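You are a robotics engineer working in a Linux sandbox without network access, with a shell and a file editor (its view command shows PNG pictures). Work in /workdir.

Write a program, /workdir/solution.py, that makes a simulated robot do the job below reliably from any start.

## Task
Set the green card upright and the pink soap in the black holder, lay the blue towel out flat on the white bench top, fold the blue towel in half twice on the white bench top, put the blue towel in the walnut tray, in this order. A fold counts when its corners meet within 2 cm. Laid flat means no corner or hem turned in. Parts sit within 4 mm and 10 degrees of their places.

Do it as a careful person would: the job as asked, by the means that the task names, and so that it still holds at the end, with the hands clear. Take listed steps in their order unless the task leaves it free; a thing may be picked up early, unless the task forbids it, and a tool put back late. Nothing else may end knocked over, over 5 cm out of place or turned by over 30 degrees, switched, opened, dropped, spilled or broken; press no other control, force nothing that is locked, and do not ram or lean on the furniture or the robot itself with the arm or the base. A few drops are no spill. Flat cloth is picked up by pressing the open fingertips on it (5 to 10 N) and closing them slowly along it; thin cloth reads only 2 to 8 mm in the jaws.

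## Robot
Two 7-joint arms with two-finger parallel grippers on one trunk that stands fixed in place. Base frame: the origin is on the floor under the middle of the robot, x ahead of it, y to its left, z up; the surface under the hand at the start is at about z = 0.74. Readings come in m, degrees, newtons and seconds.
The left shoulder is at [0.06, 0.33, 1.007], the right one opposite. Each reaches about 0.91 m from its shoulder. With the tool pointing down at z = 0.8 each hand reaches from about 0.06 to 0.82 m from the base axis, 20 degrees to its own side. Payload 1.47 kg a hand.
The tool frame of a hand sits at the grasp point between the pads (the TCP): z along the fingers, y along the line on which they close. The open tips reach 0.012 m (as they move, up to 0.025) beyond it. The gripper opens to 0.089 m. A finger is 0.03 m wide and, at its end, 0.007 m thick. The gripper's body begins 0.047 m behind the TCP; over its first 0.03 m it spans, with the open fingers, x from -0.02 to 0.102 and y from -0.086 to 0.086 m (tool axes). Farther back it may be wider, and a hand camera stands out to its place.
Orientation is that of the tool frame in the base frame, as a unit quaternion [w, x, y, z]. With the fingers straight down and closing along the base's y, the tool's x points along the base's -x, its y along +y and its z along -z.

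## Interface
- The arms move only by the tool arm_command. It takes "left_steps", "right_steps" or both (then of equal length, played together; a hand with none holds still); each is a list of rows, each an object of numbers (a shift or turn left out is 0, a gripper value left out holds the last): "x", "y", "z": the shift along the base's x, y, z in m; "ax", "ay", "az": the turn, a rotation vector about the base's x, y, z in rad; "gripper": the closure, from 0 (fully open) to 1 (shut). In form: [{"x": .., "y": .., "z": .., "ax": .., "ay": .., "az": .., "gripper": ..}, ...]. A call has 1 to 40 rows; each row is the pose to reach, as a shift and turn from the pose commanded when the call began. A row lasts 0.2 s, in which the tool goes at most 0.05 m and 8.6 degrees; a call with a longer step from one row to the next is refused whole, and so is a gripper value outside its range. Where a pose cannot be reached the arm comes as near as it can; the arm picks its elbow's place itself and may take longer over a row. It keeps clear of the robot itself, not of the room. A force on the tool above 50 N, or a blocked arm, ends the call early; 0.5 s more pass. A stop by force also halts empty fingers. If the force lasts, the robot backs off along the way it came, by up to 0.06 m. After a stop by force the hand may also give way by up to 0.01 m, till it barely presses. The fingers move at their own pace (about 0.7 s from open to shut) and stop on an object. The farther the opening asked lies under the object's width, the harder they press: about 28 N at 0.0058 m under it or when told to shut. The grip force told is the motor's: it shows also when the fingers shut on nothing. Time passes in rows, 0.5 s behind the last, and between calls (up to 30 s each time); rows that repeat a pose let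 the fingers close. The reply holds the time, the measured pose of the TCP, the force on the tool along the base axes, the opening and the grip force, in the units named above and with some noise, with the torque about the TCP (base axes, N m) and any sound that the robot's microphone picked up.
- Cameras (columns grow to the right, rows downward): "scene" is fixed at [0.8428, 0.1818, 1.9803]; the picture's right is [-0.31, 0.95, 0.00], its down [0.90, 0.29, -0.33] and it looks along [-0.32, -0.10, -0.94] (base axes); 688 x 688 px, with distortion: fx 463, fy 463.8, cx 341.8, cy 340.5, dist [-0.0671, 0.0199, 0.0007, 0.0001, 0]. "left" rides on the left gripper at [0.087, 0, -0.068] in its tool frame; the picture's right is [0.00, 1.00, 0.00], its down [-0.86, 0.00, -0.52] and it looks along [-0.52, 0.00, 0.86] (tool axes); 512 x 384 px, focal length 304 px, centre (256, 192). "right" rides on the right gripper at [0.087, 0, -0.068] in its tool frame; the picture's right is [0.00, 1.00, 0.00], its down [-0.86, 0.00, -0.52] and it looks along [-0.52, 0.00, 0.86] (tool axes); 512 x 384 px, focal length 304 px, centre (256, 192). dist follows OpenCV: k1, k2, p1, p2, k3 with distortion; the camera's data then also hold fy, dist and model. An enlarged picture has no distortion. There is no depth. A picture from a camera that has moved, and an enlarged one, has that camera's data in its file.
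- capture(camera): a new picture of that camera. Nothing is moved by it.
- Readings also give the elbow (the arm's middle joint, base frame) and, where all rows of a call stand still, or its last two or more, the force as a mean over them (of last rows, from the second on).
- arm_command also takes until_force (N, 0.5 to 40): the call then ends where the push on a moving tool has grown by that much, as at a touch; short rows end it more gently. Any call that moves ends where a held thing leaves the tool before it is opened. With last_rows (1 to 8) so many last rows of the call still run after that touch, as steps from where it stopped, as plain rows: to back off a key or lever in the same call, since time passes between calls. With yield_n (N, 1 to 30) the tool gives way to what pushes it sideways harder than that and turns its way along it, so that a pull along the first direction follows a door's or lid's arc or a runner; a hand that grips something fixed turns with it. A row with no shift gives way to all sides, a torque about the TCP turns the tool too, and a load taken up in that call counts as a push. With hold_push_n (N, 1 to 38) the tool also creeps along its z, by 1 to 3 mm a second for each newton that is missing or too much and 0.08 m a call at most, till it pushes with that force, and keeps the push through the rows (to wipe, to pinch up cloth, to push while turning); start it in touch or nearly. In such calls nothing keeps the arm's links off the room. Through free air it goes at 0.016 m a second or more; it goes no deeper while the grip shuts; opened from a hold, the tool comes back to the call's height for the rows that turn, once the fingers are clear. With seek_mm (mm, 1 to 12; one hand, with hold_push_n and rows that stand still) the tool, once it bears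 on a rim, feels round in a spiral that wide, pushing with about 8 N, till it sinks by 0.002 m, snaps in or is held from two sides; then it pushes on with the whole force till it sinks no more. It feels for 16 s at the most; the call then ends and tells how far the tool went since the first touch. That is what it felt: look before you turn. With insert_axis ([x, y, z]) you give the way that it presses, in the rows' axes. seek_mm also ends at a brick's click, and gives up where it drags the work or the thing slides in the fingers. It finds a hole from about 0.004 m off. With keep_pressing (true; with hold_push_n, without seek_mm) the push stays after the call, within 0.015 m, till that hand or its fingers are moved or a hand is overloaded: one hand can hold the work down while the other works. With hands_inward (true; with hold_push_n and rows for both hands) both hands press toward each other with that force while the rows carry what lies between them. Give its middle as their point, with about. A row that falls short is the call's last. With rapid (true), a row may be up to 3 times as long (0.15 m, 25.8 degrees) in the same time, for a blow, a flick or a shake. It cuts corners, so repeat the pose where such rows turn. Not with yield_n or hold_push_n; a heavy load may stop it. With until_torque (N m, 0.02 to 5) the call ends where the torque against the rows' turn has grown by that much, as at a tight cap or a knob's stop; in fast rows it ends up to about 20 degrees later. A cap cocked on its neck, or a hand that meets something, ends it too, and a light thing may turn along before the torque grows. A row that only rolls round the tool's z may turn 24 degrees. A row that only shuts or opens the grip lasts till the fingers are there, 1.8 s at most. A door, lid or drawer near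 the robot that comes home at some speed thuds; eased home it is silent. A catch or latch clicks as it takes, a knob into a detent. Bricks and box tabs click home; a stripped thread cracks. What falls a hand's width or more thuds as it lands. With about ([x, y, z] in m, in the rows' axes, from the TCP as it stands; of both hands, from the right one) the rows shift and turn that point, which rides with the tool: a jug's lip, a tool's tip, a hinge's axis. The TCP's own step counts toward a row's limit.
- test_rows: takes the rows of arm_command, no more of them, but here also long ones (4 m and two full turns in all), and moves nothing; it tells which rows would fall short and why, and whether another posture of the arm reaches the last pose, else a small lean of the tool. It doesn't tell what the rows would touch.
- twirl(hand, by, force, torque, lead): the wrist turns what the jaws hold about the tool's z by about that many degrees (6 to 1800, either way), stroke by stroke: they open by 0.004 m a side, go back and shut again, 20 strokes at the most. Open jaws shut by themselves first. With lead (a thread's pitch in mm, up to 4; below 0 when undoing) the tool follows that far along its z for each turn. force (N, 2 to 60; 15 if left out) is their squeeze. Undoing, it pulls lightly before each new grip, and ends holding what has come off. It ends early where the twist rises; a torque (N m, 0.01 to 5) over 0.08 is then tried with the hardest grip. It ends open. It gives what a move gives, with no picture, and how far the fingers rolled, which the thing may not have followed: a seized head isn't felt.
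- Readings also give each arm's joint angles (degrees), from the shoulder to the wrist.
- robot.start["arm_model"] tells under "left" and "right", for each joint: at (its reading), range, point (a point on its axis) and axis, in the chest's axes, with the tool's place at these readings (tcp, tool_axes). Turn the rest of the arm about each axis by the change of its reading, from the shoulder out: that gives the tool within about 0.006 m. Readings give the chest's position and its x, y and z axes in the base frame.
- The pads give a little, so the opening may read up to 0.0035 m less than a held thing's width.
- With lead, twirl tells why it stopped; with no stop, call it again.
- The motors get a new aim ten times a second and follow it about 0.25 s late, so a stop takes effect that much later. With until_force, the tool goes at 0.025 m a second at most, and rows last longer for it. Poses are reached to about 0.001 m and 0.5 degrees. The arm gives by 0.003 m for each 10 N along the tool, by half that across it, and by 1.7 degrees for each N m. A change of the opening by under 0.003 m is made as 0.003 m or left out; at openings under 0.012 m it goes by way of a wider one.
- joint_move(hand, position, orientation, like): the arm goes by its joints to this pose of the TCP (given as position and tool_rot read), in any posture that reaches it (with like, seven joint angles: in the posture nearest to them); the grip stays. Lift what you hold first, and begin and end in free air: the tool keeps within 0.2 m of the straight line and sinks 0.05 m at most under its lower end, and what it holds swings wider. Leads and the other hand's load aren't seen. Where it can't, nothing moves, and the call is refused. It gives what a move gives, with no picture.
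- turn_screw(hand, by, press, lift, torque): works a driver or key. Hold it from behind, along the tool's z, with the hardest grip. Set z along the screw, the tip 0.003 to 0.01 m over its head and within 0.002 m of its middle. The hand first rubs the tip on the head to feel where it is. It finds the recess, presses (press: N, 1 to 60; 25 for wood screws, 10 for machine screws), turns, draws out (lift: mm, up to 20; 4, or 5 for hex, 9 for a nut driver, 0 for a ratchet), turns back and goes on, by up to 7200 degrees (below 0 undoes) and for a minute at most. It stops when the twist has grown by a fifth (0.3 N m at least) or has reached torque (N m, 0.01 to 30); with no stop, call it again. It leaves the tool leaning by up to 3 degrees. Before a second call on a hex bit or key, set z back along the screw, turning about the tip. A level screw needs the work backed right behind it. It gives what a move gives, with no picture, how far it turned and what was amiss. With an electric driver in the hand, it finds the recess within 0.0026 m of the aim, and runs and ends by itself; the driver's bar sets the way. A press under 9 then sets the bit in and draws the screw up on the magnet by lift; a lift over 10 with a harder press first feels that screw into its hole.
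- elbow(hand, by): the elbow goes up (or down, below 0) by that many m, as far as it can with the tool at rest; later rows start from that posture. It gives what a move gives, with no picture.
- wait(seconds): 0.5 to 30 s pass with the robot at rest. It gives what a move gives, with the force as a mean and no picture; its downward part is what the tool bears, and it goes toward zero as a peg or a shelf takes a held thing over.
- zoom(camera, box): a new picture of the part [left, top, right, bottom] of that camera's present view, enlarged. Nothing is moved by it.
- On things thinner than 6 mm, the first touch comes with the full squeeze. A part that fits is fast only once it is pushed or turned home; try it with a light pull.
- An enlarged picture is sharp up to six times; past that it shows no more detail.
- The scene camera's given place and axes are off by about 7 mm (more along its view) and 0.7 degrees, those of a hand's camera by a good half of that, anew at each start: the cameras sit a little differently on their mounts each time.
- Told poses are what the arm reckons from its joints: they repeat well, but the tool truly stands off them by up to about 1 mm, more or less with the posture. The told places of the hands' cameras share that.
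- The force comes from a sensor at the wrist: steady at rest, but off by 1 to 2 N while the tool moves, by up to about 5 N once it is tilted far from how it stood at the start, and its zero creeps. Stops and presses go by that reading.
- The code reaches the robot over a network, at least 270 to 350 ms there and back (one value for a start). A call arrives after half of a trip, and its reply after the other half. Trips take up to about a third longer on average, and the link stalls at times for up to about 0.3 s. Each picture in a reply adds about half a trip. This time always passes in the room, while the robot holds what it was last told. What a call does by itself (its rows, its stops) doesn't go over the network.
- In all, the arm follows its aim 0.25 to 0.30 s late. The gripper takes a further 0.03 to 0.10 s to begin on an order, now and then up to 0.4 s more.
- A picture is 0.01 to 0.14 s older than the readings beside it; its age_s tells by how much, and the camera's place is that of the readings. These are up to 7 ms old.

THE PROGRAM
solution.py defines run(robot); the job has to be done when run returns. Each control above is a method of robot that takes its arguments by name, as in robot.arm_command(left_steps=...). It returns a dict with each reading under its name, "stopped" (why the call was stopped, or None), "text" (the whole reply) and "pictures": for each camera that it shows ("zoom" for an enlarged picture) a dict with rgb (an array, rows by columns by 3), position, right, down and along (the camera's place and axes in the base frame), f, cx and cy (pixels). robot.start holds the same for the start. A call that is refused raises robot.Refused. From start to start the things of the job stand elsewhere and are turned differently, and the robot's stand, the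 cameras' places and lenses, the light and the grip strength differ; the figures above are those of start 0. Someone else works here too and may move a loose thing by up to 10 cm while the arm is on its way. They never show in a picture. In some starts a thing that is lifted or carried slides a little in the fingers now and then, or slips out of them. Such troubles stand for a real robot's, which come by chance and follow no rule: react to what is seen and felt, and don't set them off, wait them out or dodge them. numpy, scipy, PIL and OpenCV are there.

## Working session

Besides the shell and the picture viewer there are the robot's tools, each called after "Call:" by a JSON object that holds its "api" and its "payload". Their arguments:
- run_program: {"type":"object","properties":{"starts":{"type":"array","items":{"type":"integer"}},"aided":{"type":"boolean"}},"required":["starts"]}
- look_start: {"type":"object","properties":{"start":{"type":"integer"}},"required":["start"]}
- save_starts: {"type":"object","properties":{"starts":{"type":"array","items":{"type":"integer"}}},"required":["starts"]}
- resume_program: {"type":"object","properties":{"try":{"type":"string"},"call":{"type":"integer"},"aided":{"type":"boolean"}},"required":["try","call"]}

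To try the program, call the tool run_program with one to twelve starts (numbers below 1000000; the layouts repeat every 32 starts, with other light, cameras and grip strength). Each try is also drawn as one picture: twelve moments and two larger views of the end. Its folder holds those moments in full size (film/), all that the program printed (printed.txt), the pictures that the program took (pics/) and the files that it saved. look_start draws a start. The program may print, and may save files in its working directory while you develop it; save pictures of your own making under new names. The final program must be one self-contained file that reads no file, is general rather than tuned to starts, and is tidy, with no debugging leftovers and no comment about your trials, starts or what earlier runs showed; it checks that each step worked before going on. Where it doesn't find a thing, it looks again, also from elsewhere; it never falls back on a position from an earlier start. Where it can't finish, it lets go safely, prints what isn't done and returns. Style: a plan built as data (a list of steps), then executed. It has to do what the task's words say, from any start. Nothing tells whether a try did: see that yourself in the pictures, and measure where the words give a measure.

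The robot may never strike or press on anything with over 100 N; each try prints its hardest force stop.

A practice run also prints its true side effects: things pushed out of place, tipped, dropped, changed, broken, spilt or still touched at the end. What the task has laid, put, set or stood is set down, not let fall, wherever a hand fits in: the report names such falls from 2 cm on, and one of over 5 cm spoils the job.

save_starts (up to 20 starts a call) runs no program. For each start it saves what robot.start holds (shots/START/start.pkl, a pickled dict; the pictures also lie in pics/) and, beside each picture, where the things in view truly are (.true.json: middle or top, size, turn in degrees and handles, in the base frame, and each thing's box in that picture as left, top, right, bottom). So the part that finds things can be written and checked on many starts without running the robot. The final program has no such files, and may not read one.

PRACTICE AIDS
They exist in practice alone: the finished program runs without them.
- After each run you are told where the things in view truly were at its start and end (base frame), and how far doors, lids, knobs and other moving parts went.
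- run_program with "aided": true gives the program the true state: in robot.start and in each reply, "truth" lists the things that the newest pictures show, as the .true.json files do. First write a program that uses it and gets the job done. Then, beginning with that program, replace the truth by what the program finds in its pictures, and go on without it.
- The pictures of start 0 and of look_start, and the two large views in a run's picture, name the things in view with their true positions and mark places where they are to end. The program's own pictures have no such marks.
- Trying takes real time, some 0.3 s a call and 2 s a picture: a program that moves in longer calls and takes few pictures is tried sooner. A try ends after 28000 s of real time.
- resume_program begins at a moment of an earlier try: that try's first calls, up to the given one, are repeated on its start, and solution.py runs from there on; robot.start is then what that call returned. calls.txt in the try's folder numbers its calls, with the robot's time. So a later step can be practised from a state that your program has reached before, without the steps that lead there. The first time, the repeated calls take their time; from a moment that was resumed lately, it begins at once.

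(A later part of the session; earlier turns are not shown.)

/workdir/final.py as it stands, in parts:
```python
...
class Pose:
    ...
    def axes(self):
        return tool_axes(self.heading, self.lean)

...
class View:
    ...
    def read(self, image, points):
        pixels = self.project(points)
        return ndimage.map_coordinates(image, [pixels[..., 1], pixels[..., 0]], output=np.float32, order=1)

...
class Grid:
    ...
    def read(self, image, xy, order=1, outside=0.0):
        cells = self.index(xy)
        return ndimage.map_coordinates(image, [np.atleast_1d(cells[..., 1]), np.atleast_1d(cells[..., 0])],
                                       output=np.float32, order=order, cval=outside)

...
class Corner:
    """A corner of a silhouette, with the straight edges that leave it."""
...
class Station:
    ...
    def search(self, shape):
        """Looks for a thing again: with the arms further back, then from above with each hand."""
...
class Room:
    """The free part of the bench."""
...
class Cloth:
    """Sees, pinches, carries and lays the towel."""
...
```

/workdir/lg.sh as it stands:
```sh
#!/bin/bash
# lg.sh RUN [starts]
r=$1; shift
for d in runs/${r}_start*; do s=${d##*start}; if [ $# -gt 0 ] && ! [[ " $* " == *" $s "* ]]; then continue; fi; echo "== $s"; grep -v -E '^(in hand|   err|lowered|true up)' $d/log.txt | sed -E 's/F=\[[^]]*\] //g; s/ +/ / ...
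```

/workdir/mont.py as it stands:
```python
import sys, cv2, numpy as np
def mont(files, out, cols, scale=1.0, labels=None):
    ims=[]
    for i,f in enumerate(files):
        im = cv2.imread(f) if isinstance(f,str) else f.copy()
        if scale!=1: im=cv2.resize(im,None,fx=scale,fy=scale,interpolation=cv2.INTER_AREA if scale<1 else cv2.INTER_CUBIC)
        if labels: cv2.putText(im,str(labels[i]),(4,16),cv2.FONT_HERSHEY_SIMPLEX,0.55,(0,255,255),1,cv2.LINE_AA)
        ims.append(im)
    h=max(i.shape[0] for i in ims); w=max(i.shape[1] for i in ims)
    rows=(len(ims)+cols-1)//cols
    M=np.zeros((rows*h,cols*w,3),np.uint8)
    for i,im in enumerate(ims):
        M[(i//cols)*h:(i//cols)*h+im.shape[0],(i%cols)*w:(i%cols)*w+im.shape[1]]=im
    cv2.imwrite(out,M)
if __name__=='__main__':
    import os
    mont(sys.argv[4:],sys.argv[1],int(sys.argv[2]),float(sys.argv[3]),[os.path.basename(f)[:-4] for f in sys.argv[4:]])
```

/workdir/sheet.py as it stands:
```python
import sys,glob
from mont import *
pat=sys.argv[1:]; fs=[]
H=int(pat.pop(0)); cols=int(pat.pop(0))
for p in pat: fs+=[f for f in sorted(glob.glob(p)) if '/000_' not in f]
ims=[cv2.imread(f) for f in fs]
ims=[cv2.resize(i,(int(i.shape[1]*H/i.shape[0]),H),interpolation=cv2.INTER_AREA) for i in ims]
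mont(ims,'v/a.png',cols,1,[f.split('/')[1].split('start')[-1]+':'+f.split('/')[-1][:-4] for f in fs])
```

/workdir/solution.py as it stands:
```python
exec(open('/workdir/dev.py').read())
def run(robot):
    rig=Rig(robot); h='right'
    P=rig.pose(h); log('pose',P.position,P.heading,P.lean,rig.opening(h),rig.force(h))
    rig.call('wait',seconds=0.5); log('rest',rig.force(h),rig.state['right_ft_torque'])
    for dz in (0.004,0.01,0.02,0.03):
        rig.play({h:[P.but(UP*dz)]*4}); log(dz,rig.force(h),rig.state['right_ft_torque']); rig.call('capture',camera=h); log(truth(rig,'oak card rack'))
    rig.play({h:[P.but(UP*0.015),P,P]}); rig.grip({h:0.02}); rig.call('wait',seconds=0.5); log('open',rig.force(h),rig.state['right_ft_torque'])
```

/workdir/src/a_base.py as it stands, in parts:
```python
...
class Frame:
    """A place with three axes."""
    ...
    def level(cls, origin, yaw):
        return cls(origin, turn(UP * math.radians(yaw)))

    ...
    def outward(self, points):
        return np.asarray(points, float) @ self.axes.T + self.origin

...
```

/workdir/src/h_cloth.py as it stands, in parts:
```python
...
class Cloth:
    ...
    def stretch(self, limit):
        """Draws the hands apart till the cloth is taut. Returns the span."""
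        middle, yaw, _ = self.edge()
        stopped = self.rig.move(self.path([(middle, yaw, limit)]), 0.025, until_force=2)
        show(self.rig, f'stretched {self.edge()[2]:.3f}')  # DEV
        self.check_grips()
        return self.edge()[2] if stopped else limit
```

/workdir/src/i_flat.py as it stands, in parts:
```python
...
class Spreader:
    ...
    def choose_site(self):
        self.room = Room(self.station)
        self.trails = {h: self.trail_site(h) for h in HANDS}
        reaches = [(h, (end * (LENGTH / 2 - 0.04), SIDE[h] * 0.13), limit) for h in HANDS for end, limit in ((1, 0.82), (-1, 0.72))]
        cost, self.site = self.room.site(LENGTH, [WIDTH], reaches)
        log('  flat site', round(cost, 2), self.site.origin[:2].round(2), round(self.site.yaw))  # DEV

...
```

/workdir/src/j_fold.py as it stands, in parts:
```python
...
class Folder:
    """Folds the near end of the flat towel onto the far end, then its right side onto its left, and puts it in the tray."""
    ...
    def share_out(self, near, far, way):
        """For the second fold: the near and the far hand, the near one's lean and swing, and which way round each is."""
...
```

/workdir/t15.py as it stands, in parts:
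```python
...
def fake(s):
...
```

View /workdir/v/a.png

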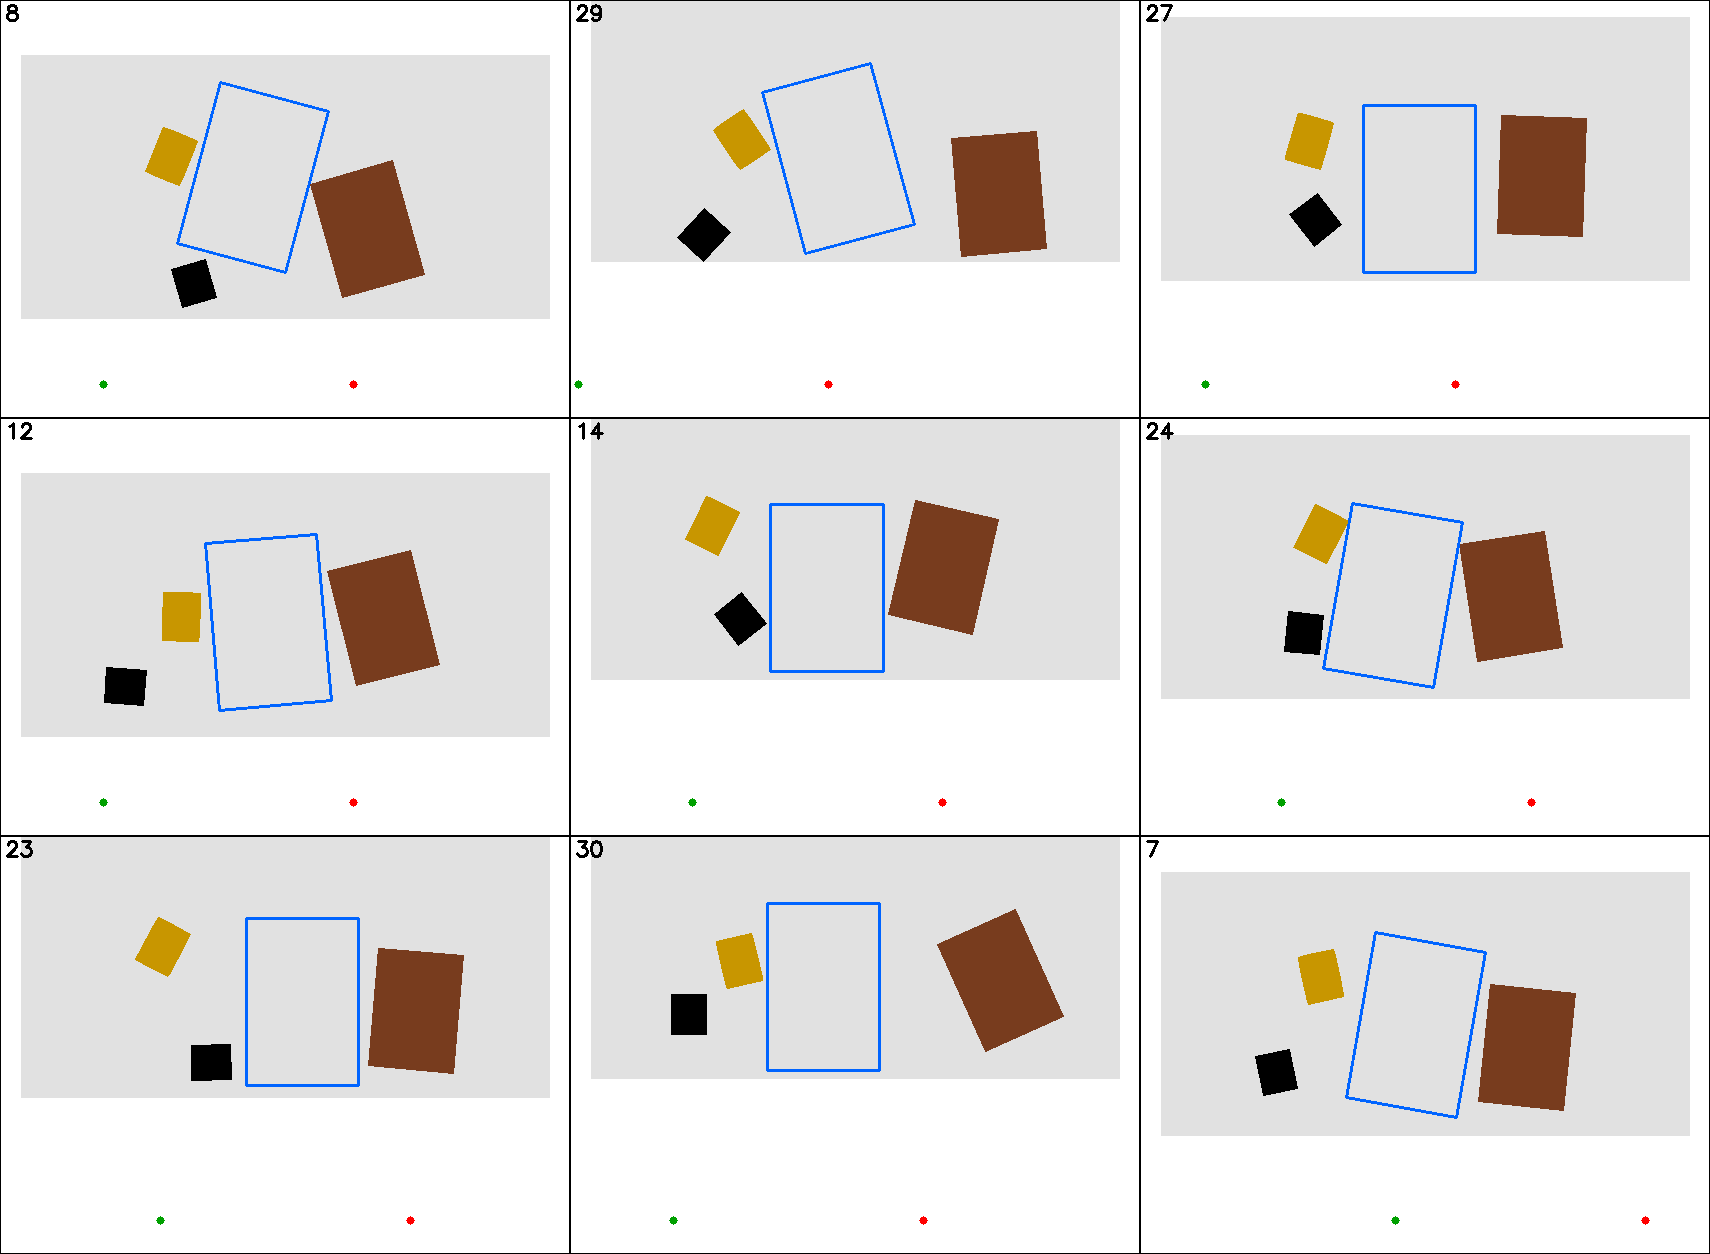

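```bash
cd /workdir; cat > t45.py <<'E'
import glob,re,sys,cv2,numpy as np
from mont import *
ims=[];lab=[]
for f in sorted(sum([glob.glob(f'runs/{r}_start*/log.txt') for r in sys.argv[1:]],[])):
    L=open(f).read().splitlines(); last=None; step=None; site=''
    for i,l in enumerate(L):
        m=re.search(r'STEP (\d)',l)
        if m: step=int(m[1]); first=True
        m=re.search(r'look (\d+) area',l)
        if m: last=int(m[1])
        if 'flat site' in l: site=l.strip()[10:]
        if 'stretched' in l: st=re.search(r'stretched ([0-9.]+)',l)[1]; 
        if 'flat?' in l and step==3 and first:
            first=False; bad='FAILED' in ''.join(L[i:i+3])
            print(f.split('/')[1],'BAD ' if bad else 'ok  ',re.sub(' +',' ',l),'|',site,st)
            if bad: ims.append(cv2.resize(cv2.imread(f.replace('log.txt','o_%03d.png'%last)),(290,290))); lab.append(f.split('/')[1].replace('start','')+':%d'%last)
mont(ims,'v/a.png',6,1,lab)
E
python3 t45.py 132
```

```text
132_start10 BAD   flat? [ -54. -109. 27. -52. -109. -44.] 0.985 1.0 | 0.08 [0.53 0.19] 0 0.274
132_start10 ok    flat? [-1. 3. -9. 3. 2. -3.] 0.999 1.022 | 0.08 [0.53 0.19] 0 0.256
132_start10 BAD   flat? [ 5. -74. -11. -158. -66. -128.] 0.985 1.044 | 0.08 [0.53 0.19] 0 0.262
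132_start10 ok    flat? [-1. 3. -3. 0. -0. 1.] 1.0 1.025 | 0.08 [0.53 0.19] 0 0.264
132_start19 BAD   flat? [ 3. -94. -41. -29. -48. -78.] 0.985 1.004 | 0.01 [ 0.53 -0.1 ] 0 0.233
132_start19 ok    flat? [-1. 3. -6. 2. -3. 3.] 0.997 1.033 | 0.0 [ 0.53 -0.1 ] 0 0.265
132_start27 BAD   flat? [ -8. -128. -66. -11. -93. -75.] 0.985 1.121 | 0.3 [ 0.59 -0.23] 5 0.209
132_start27 BAD   flat? [ -3. 3. -77. -41. -62. -17.] 0.985 1.133 | 0.31 [ 0.59 -0.23] 5 0.223
132_start27 BAD   flat? [-151. -28. -64. -34. -99. -66.] 0.985 1.108 | 0.31 [ 0.59 -0.23] 5 0.225
132_start27 BAD   flat? [-131. 1. -48. 9. -73. -11.] 0.985 1.136 | 0.31 [ 0.59 -0.23] 5 0.230
132_start27 BAD   flat? [-135. 5. -30. -17. -75. -26.] 0.985 1.092 | 0.34 [ 0.57 -0.22] 0 0.224
132_start27 BAD   flat? [ 0. 0. -40. -34. -34. -18.] 0.985 1.031 | 0.31 [ 0.59 -0.23] 5 0.239
132_start27 ok    flat? [ 0. -0. -12. 3. -7. 3.] 0.996 1.032 | 0.29 [ 0.59 -0.23] 5 0.266
132_start27 BAD   flat? [-15. -7. -64. -76. -70. -47.] 0.985 1.065 | 0.3 [ 0.59 -0.22] 5 0.199
132_start27 BAD   flat? [ 3. -29. -4. -27. -22. -25.] 0.985 1.017 | 0.3 [ 0.59 -0.22] 5 0.263
132_start28 BAD   flat? [ -6. -88. -5. -1. -33. -50.] 0.985 1.059 | 0.01 [0.53 0.14] -5 0.232
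132_start28 ok    flat? [-4. 0. -9. -6. -8. -5.] 0.985 1.02 | 0.01 [0.53 0.13] -5 0.259
132_start29 BAD   flat? [ -4. -128. -40. -161. -119. -138.] 0.985 1.078 | 2.58 [ 0.64 -0.35] 15 0.216
132_start29 BAD   flat? [ -1. -106. -7. -122. -100. -85.] 0.985 1.021 | 2.72 [ 0.64 -0.36] 15 0.255
132_start29 BAD   flat? [ 1. -73. -25. -43. -61. -48.] 0.985 1.036 | 2.72 [ 0.64 -0.36] 15 0.261
132_start29 BAD   flat? [ -1. -54. -10. -56. -51. -45.] 0.985 1.033 | 2.66 [ 0.64 -0.35] 15 0.261
132_start29 BAD   flat? [ 3. -77. -12. -48. -66. -41.] 0.985 1.023 | 2.55 [ 0.64 -0.35] 15 0.263
132_start29 BAD   flat? [ 3. -65. -13. -30. -54. -30.] 0.985 1.035 | 2.55 [ 0.64 -0.35] 15 0.259
132_start29 ok    flat? [ 2. 1. -11. -0. 0. -5.] 0.993 1.017 | 2.54 [ 0.64 -0.35] 15 0.260
132_start31 BAD   flat? [ -5. 1. -30. -161. -120. -47.] 0.985 0.955 | 0.18 [0.53 0.29] -10 0.237
132_start31 BAD   flat? [ 0. -32. -4. -34. -22. -34.] 0.985 1.014 | 0.19 [0.54 0.29] -10 0.264
132_start31 ok    flat? [ 0. 1. -7. -0. 2. -5.] 0.985 1.028 | 0.19 [0.54 0.29] -10 0.262
132_start31 BAD   flat? [-98. -29. -65. -5. -58. -55.] 0.985 0.989 | 0.19 [0.54 0.29] -10 0.226
132_start31 BAD   flat? [-86. -2. -62. 0. -30. -47.] 0.985 1.077 | 0.19 [0.54 0.29] -10 0.202
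132_start31 BAD   flat? [ -4. -12. -36. -91. -70. -42.] 0.985 1.011 | 0.19 [0.54 0.29] -10 0.222
132_start31 BAD   flat? [ 0. -31. 3. -72. -30. -53.] 0.985 1.037 | 0.19 [0.56 0.25] -20 0.262
132_start31 ok    flat? [-3. 3. -5. -3. -1. -3.] 0.985 1.029 | 0.14 [0.53 0.27] -5 0.268
132_start6 ok    flat? [-0. 7. -7. 0. -0. 2.] 0.988 1.038 | 0.11 [0.58 0.17] -10 0.258
132_start6 BAD   flat? [ -6. -56. -53. -91. -88. -68.] 0.985 1.107 | 0.11 [0.58 0.18] -10 0.209
132_start6 ok    flat? [-1. 1. -3. 3. 3. -2.] 0.997 1.025 | 0.18 [0.54 0.19] -5 0.262
132_start7 BAD   flat? [ -28. -103. -9. -36. -58. -80.] 0.985 1.057 | 0.28 [0.57 0.28] -10 0.247
132_start7 ok    flat? [-0. 4. -6. -1. 6. -7.] 0.985 1.022 | 0.28 [0.57 0.28] -10 0.259
132_start8 ok    flat? [-1. 1. -9. 2. -9. 5.] 0.991 1.027 | 0.16 [ 0.53 -0.11] 5 0.259
132_start8 BAD   flat? [ -1. -59. -98. -2. -55. -57.] 0.985 1.12 | 0.16 [ 0.53 -0.11] 5 0.209
132_start8 ok    flat? [-2. 2. -4. 2. -2. 2.] 0.989 1.032 | 0.16 [ 0.53 -0.11] 5 0.267
```

View /workdir/v/a.png

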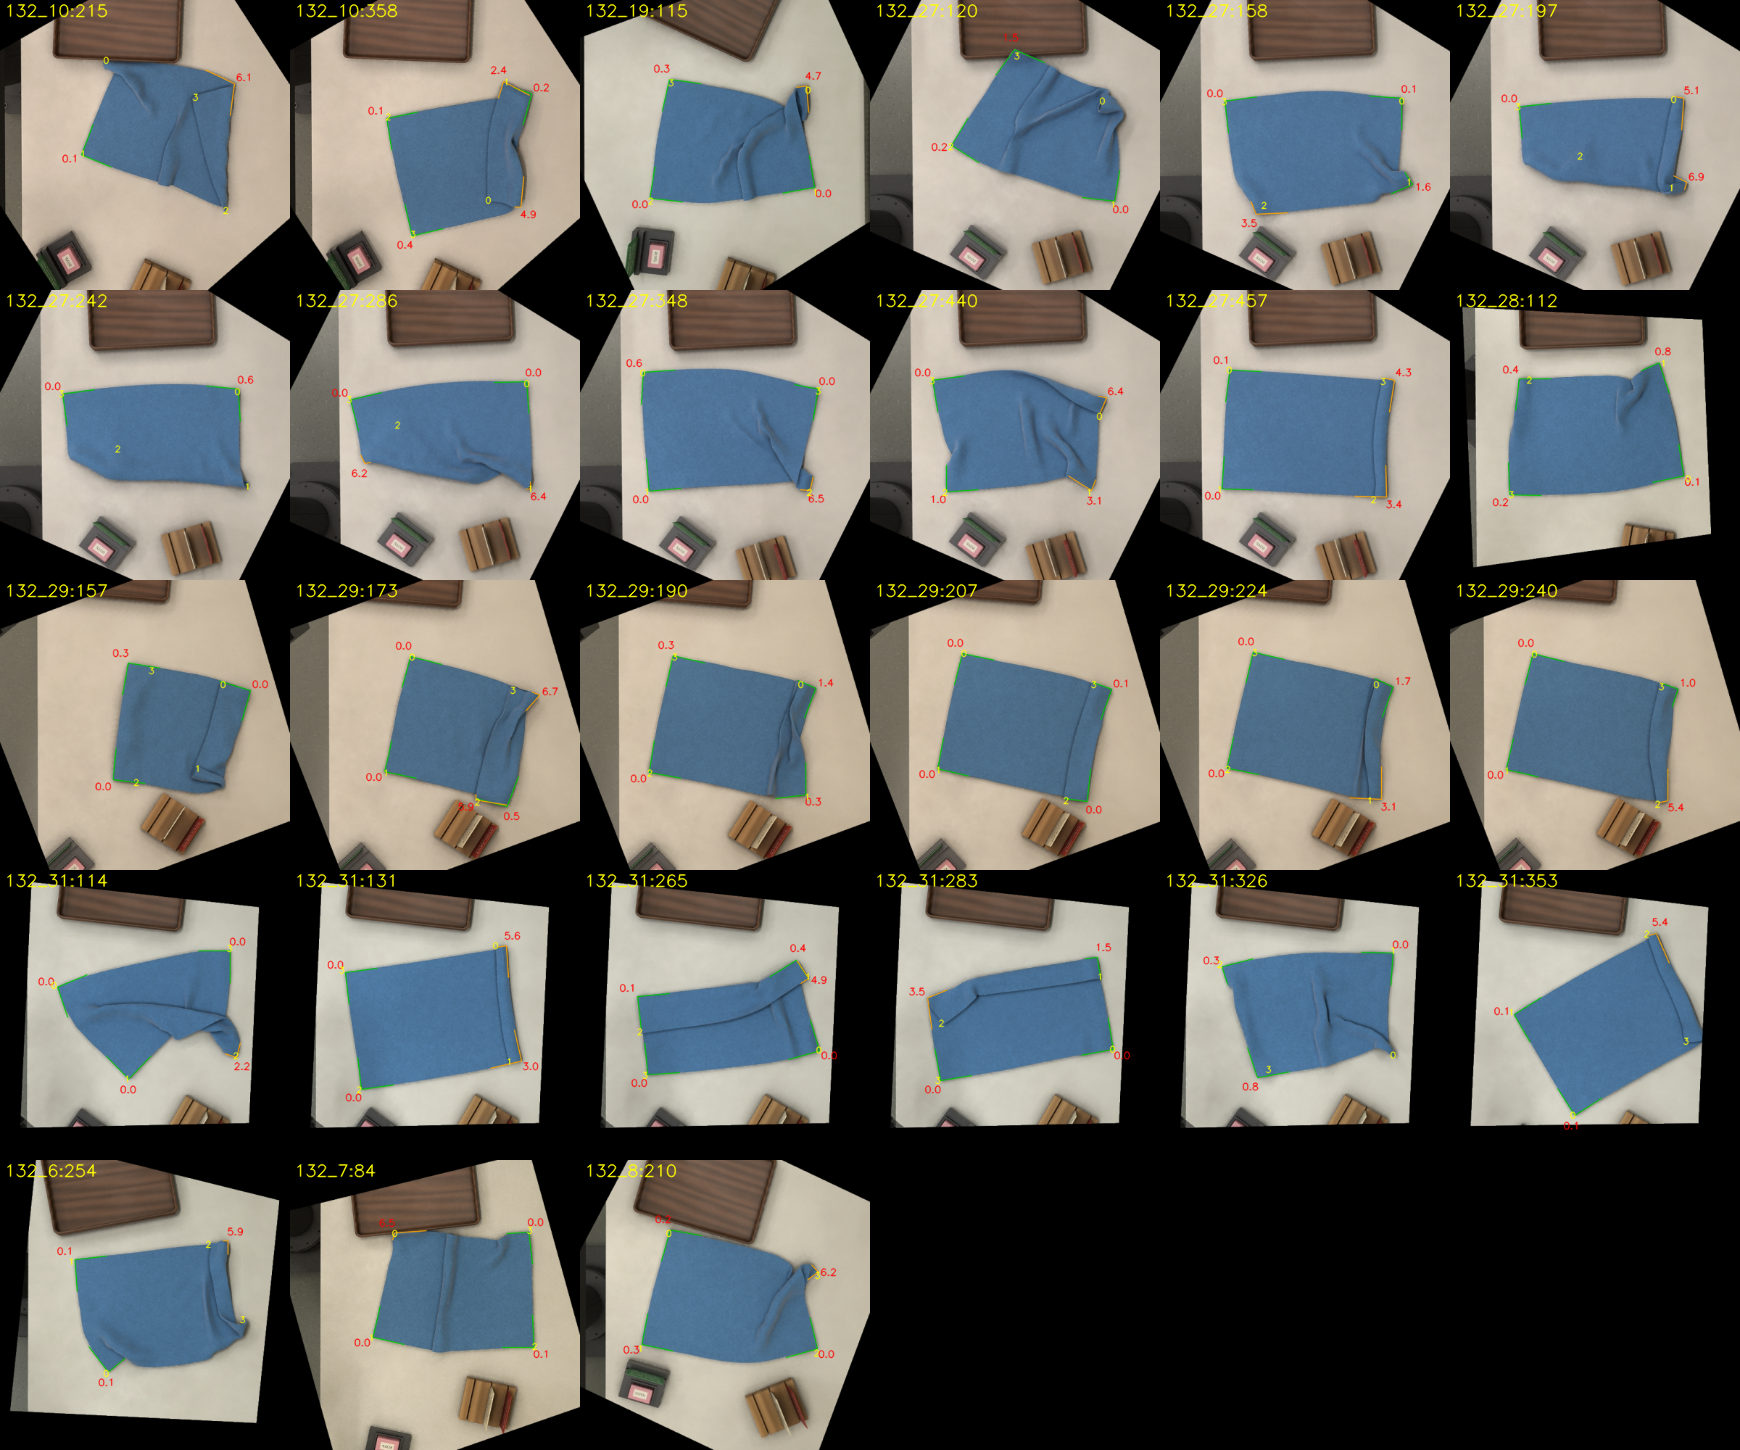

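```bash
cd /workdir; cat > t46.py <<'E'
exec(open('/workdir/t15.py').read().split("if __name__")[0])
st=fake(29); c=Cloth(st); F=Folder(c); R=Room(st); print(st.bench.low)
for yaw in (15,0):
  for x,y in ((0.45,-0.37),(0.45,-0.33),(0.43,-0.30),(0.43,-0.27),(0.42,-0.24)):
    T=Frame.level((x,y,TOP),yaw)
    K=lambda p,e: Corner(T.outward((*p,0))[:2],[T.axes[:2,:2]@x for x in e])
    L=[]
    def log(*a): L.append(a)
    F.share_out(K((0.005,-0.15),[(1,0),(0,1)]),K((0.22,-0.15),[(-1,0),(0,1)]),T.axes[:2,1])
    o=L[-1][1]; sp=[R.grid.read(R.space,T.outward([(x,y,0) for x in np.linspace(0,0.22,8)])[:,:2]).min() for y in (0.1475,-0.15)]
    p=T.outward((0.03,-0.13,0))[:2]
    print(yaw,x,y,'f2 %.1f'%o[0],o[1][0][0],o[2],'room L %.3f R %.3f'%(*sp,),'reach %.3f'%np.linalg.norm(p-R.shoulders['left']))
E
python3 t46.py; grep -l "one_hand" runs/*/solution.py | head; for d in $(grep -l "one_hand" runs/*/solution.py | xargs -n1 dirname); do echo $d; grep -E 'TRUE|sides|over' $d/log.txt | cut -c1-170; done | head -50
```

```text
[ 0.384 -1.095]
15 0.45 -0.37 f2 195.5 l (8, -40) room L 0.033 R 0.156 reach 0.935
15 0.45 -0.33 f2 123.1 l (8, -40) room L 0.011 R 0.196 reach 0.900
15 0.43 -0.3 f2 53.5 l (8, -40) room L 0.012 R 0.205 reach 0.864
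15 0.43 -0.27 f2 19.7 l (16, -40) room L 0.026 R 0.175 reach 0.838
15 0.42 -0.24 f2 12.7 l (16, -40) room L 0.008 R 0.145 reach 0.807
0 0.45 -0.37 f2 151.6 l (8, -40) room L 0.040 R 0.135 reach 0.930
0 0.45 -0.33 f2 81.2 l (8, -40) room L 0.000 R 0.175 reach 0.895
0 0.43 -0.3 f2 23.8 l (16, -40) room L 0.002 R 0.206 reach 0.859
0 0.43 -0.27 f2 16.6 l (16, -40) room L -0.016 R 0.236 reach 0.832
0 0.42 -0.24 f2 11.6 l (16, -20) room L -0.016 R 0.209 reach 0.801
runs/115_start57/solution.py
runs/116_start57/solution.py
runs/115_start57
[563 rt38] over top-base L,R [[-1, 8], [75, 114]] z [48, 11, 3, 48] open 0.28
  sides [143. 215. 164. 214.] filled 1.055
[572 rt48] TRUE top-base L,R [[-75, -124], [-1, 8]] z [14, 9, 3, 30] open 0.28
runs/116_start57
[562 rt37] over layers [[0, 0], [0, 9], [-14, -63], [-7, -40]] z [3, 11, 66, 85] # [2, 1, 3, 0] SPREAD 73.2 open 0.27 top 0.825
  sides [143. 214. 155. 213.] filled 1.057
[571 rt47] TRUE layers [[0, 0], [0, 9], [-4, 10], [-5, -6]] z [3, 9, 14, 27] # [2, 1, 0, 3] SPREAD 16.0 open 0.27 top 0.789
```

```bash
cd /workdir; for r in 114 115 116 117; do for d in runs/${r}_start*; do echo $d; cat $d/solution.py | head -12; done; done; cat runs/116_start57/log.txt | cut -c1-200; W=170 ./lg.sh 132 8 | grep -v -E 'TEXT|survey|look|close|TRAIL|HELD|second [0-9]|pair|stretched|plain|raised|layers|pinched' | sed -n 5,50p
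```

```text
runs/114_start9
exec(open('/workdir/dev.py').read())
STOP_AT=2
runs/115_start57
exec(open('/workdir/dev.py').read())
def run(robot):
    one_hand(robot,'right',0.095)
runs/116_start57
exec(open('/workdir/dev.py').read())
def run(robot):
    one_hand(robot,'right',0.045)
runs/117_start12
exec(open('/workdir/dev.py').read())
MAXBACK=0
resumed /workdir/runs/108_start57/ck_233.pkl
[540 rt2] look 234 area 0.51 open 0.52 | 0.3 #1 d217 | 0.3 #3 d211 | 0.4 #2 d5
  close 236 right doubt 6.9 moved [-2.  1.] #3 d0.9
[555.7 rt24] pinched lean [14]  l: p=[0.3  0.52 1.  ] F=[-0.6  0.3  0.9] o=0.0402 r: p=[ 0.582 -0.1    0.745] F=[-0.7 -2.3  7.8] o=0.0086
  close 240 right doubt 0.0 moved [2. 7.] #1 d2.7
[562 rt37] over layers [[0, 0], [0, 9], [-14, -63], [-7, -40]] z [3, 11, 66, 85] # [2, 1, 3, 0] SPREAD 73.2 open 0.27 top 0.825
[571 rt47] look 246 area 0.26 open 0.27 | 0.0 #3 d148 | 0.2 #3 d212 | 3.2 #1 d4 | 4.7 #3 d257
  sides [143. 214. 155. 213.] filled 1.057
[571 rt47] TRUE layers [[0, 0], [0, 9], [-4, 10], [-5, -6]] z [3, 9, 14, 27] # [2, 1, 0, 3] SPREAD 16.0 open 0.27 top 0.789
FAILED set the green card upright in the black holder
[61 rt67] CK 32 STEP 1 set the green card upright in the 
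seated green card 0.9626865671641791 [-0.7993 -0.6099 -0.0871] 1.627690349918999 -0.0285655204162083
[120 rt138] CK 69 STEP 2 set the pink soap in the black hol
seated pink soap 1.0 [ 0.1112 -4.0977 1.3328] 0.0007079631927480255 0.005594534341327062
[156 rt177] CK 90 STEP 3 lay the blue towel out flat
 flat site 0.48 [ 0.6 -0.08] -15
 tray gap 0.0
 again walnut tray [-1. -2. 0.] False
 flat site 0.16 [ 0.53 -0.11] 5
 wide left {'left': (np.float64(0.3), [0.53, -0.11], 170), 'right': (np.float64(0.9), [0.55, -0.09], -130)}
 flat? [-1. 1. -9. 2. -9. 5.] 0.991 1.027
 TRUE open 1.0 top 0.749
[293 rt554] CK 144 STEP 4 fold the blue towel in half
 pull -0.13 0.005
 sides [295.2 213. 294.5 211.9] filled 1.047 yaw 4 [ 0.519 -0.109]
[334 rt657] TRUE top-base L,R [[-5, 4], [2, 6]] z [3, 10, 20, 12] open 0.51
FAILED fold the blue towel in half
 flat? [ 7. -223. 5. -223. -162. -156.] 0.985 1.045
[334 rt664] TRUE top-base L,R [[-5, 4], [2, 6]] z [3, 10, 20, 12] open 0.51
[334 rt664] CK 167 STEP 3 lay the blue towel out flat
 flat site 0.16 [ 0.53 -0.11] 5
 tray gap 0.004963523399963685
 wide right {'left': (np.float64(0.2), [0.54, -0.1], 170), 'right': (np.float64(0.6), [0.5, -0.07], -50)}
 flat? [ -1. -59. -98. -2. -55. -57.] 0.985 1.12
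 TRUE open 0.84 top 0.78
FAILED lay the blue towel out flat
[450 rt993] CK 210 STEP 3 lay the blue towel out flat
 flat site 0.16 [ 0.53 -0.11] 5
 tray gap 0.005013018327480537
 flat? [-2. 2. -4. 2. -2. 2.] 0.989 1.032
 TRUE open 1.0 top 0.758
[496 rt1094] CK 228 STEP 4 fold the blue towel in half
 pull -0.11 0.022
 sides [291.5 214.1 296.1 217.1] filled 1.032 yaw 6 [ 0.52 -0.104]
[536 rt1193] TRUE top-base L,R [[-2, 2], [2, 7]] z [3, 3, 16, 16] open 0.52
FAILED fold the blue towel in half
 flat? [ 4. -221. 7. -221. -161. -154.] 0.985 1.031
[536 rt1199] TRUE top-base L,R [[-2, 2], [2, 7]] z [3, 3, 16, 16] open 0.52
[536 rt1199] CK 250 STEP 3 lay the blue towel out flat
STOPPED
```

```bash
cd /workdir; ls runs/132_start8/o_*.png | tr '\n' ' '; python3 sheet.py 420 4 'runs/132_start8/o_14[34].png' 'runs/132_start8/o_16[34].png' 'runs/132_start8/o_22[78].png' 'runs/132_start8/o_24[67].png'; grep survey runs/132_start8/log.txt | cut -c1-120 | head -12
```

```text
runs/132_start8/o_102.png runs/132_start8/o_112.png runs/132_start8/o_127.png runs/132_start8/o_144.png runs/132_start8/o_145.png runs/132_start8/o_163.png runs/132_start8/o_166.png runs/132_start8/o_167.png runs/132_start8/o_168.png runs/132_start8/o_179.png runs/132_start8/o_194.png runs/132_start8/o_210.png runs/132_start8/o_211.png runs/132_start8/o_228.png runs/132_start8/o_229.png runs/132_start8/o_246.png runs/132_start8/o_249.png runs/132_start8/o_250.png   survey {'card': [621, 179], 'lder': [329, 107], 'tray': [469, -348], 'soap': [345, 258]}
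  survey {'card': [625, 189], 'lder': [329, 107], 'tray': [469, -348], 'soap': [345, 258]}
  survey {'card': [620, 175], 'lder': [326, 91], 'tray': [466, -364], 'soap': [342, 242]}
  survey {'card': [334, 63], 'lder': [326, 91], 'tray': [466, -364], 'soap': [342, 242]}
  survey {'card': [334, 63], 'lder': [324, 97], 'soap': [320, 112], 'tray': [467, -363]}
  survey {'card': [337, 57], 'lder': [326, 91], 'soap': [322, 106], 'tray': [480, -405]}
  survey {'card': [338, 53], 'lder': [327, 87], 'soap': [323, 102], 'tray': [481, -409]}
  survey {'card': [338, 53], 'lder': [327, 87], 'soap': [323, 102], 'tray': [481, -409]}
  survey {'card': [337, 53], 'lder': [327, 87], 'soap': [323, 102], 'tray': [481, -409]}
  survey {'card': [337, 53], 'lder': [327, 87], 'soap': [323, 102], 'tray': [481, -409]}
  survey {'card': [337, 52], 'lder': [327, 87], 'soap': [323, 102], 'tray': [481, -409]}
```

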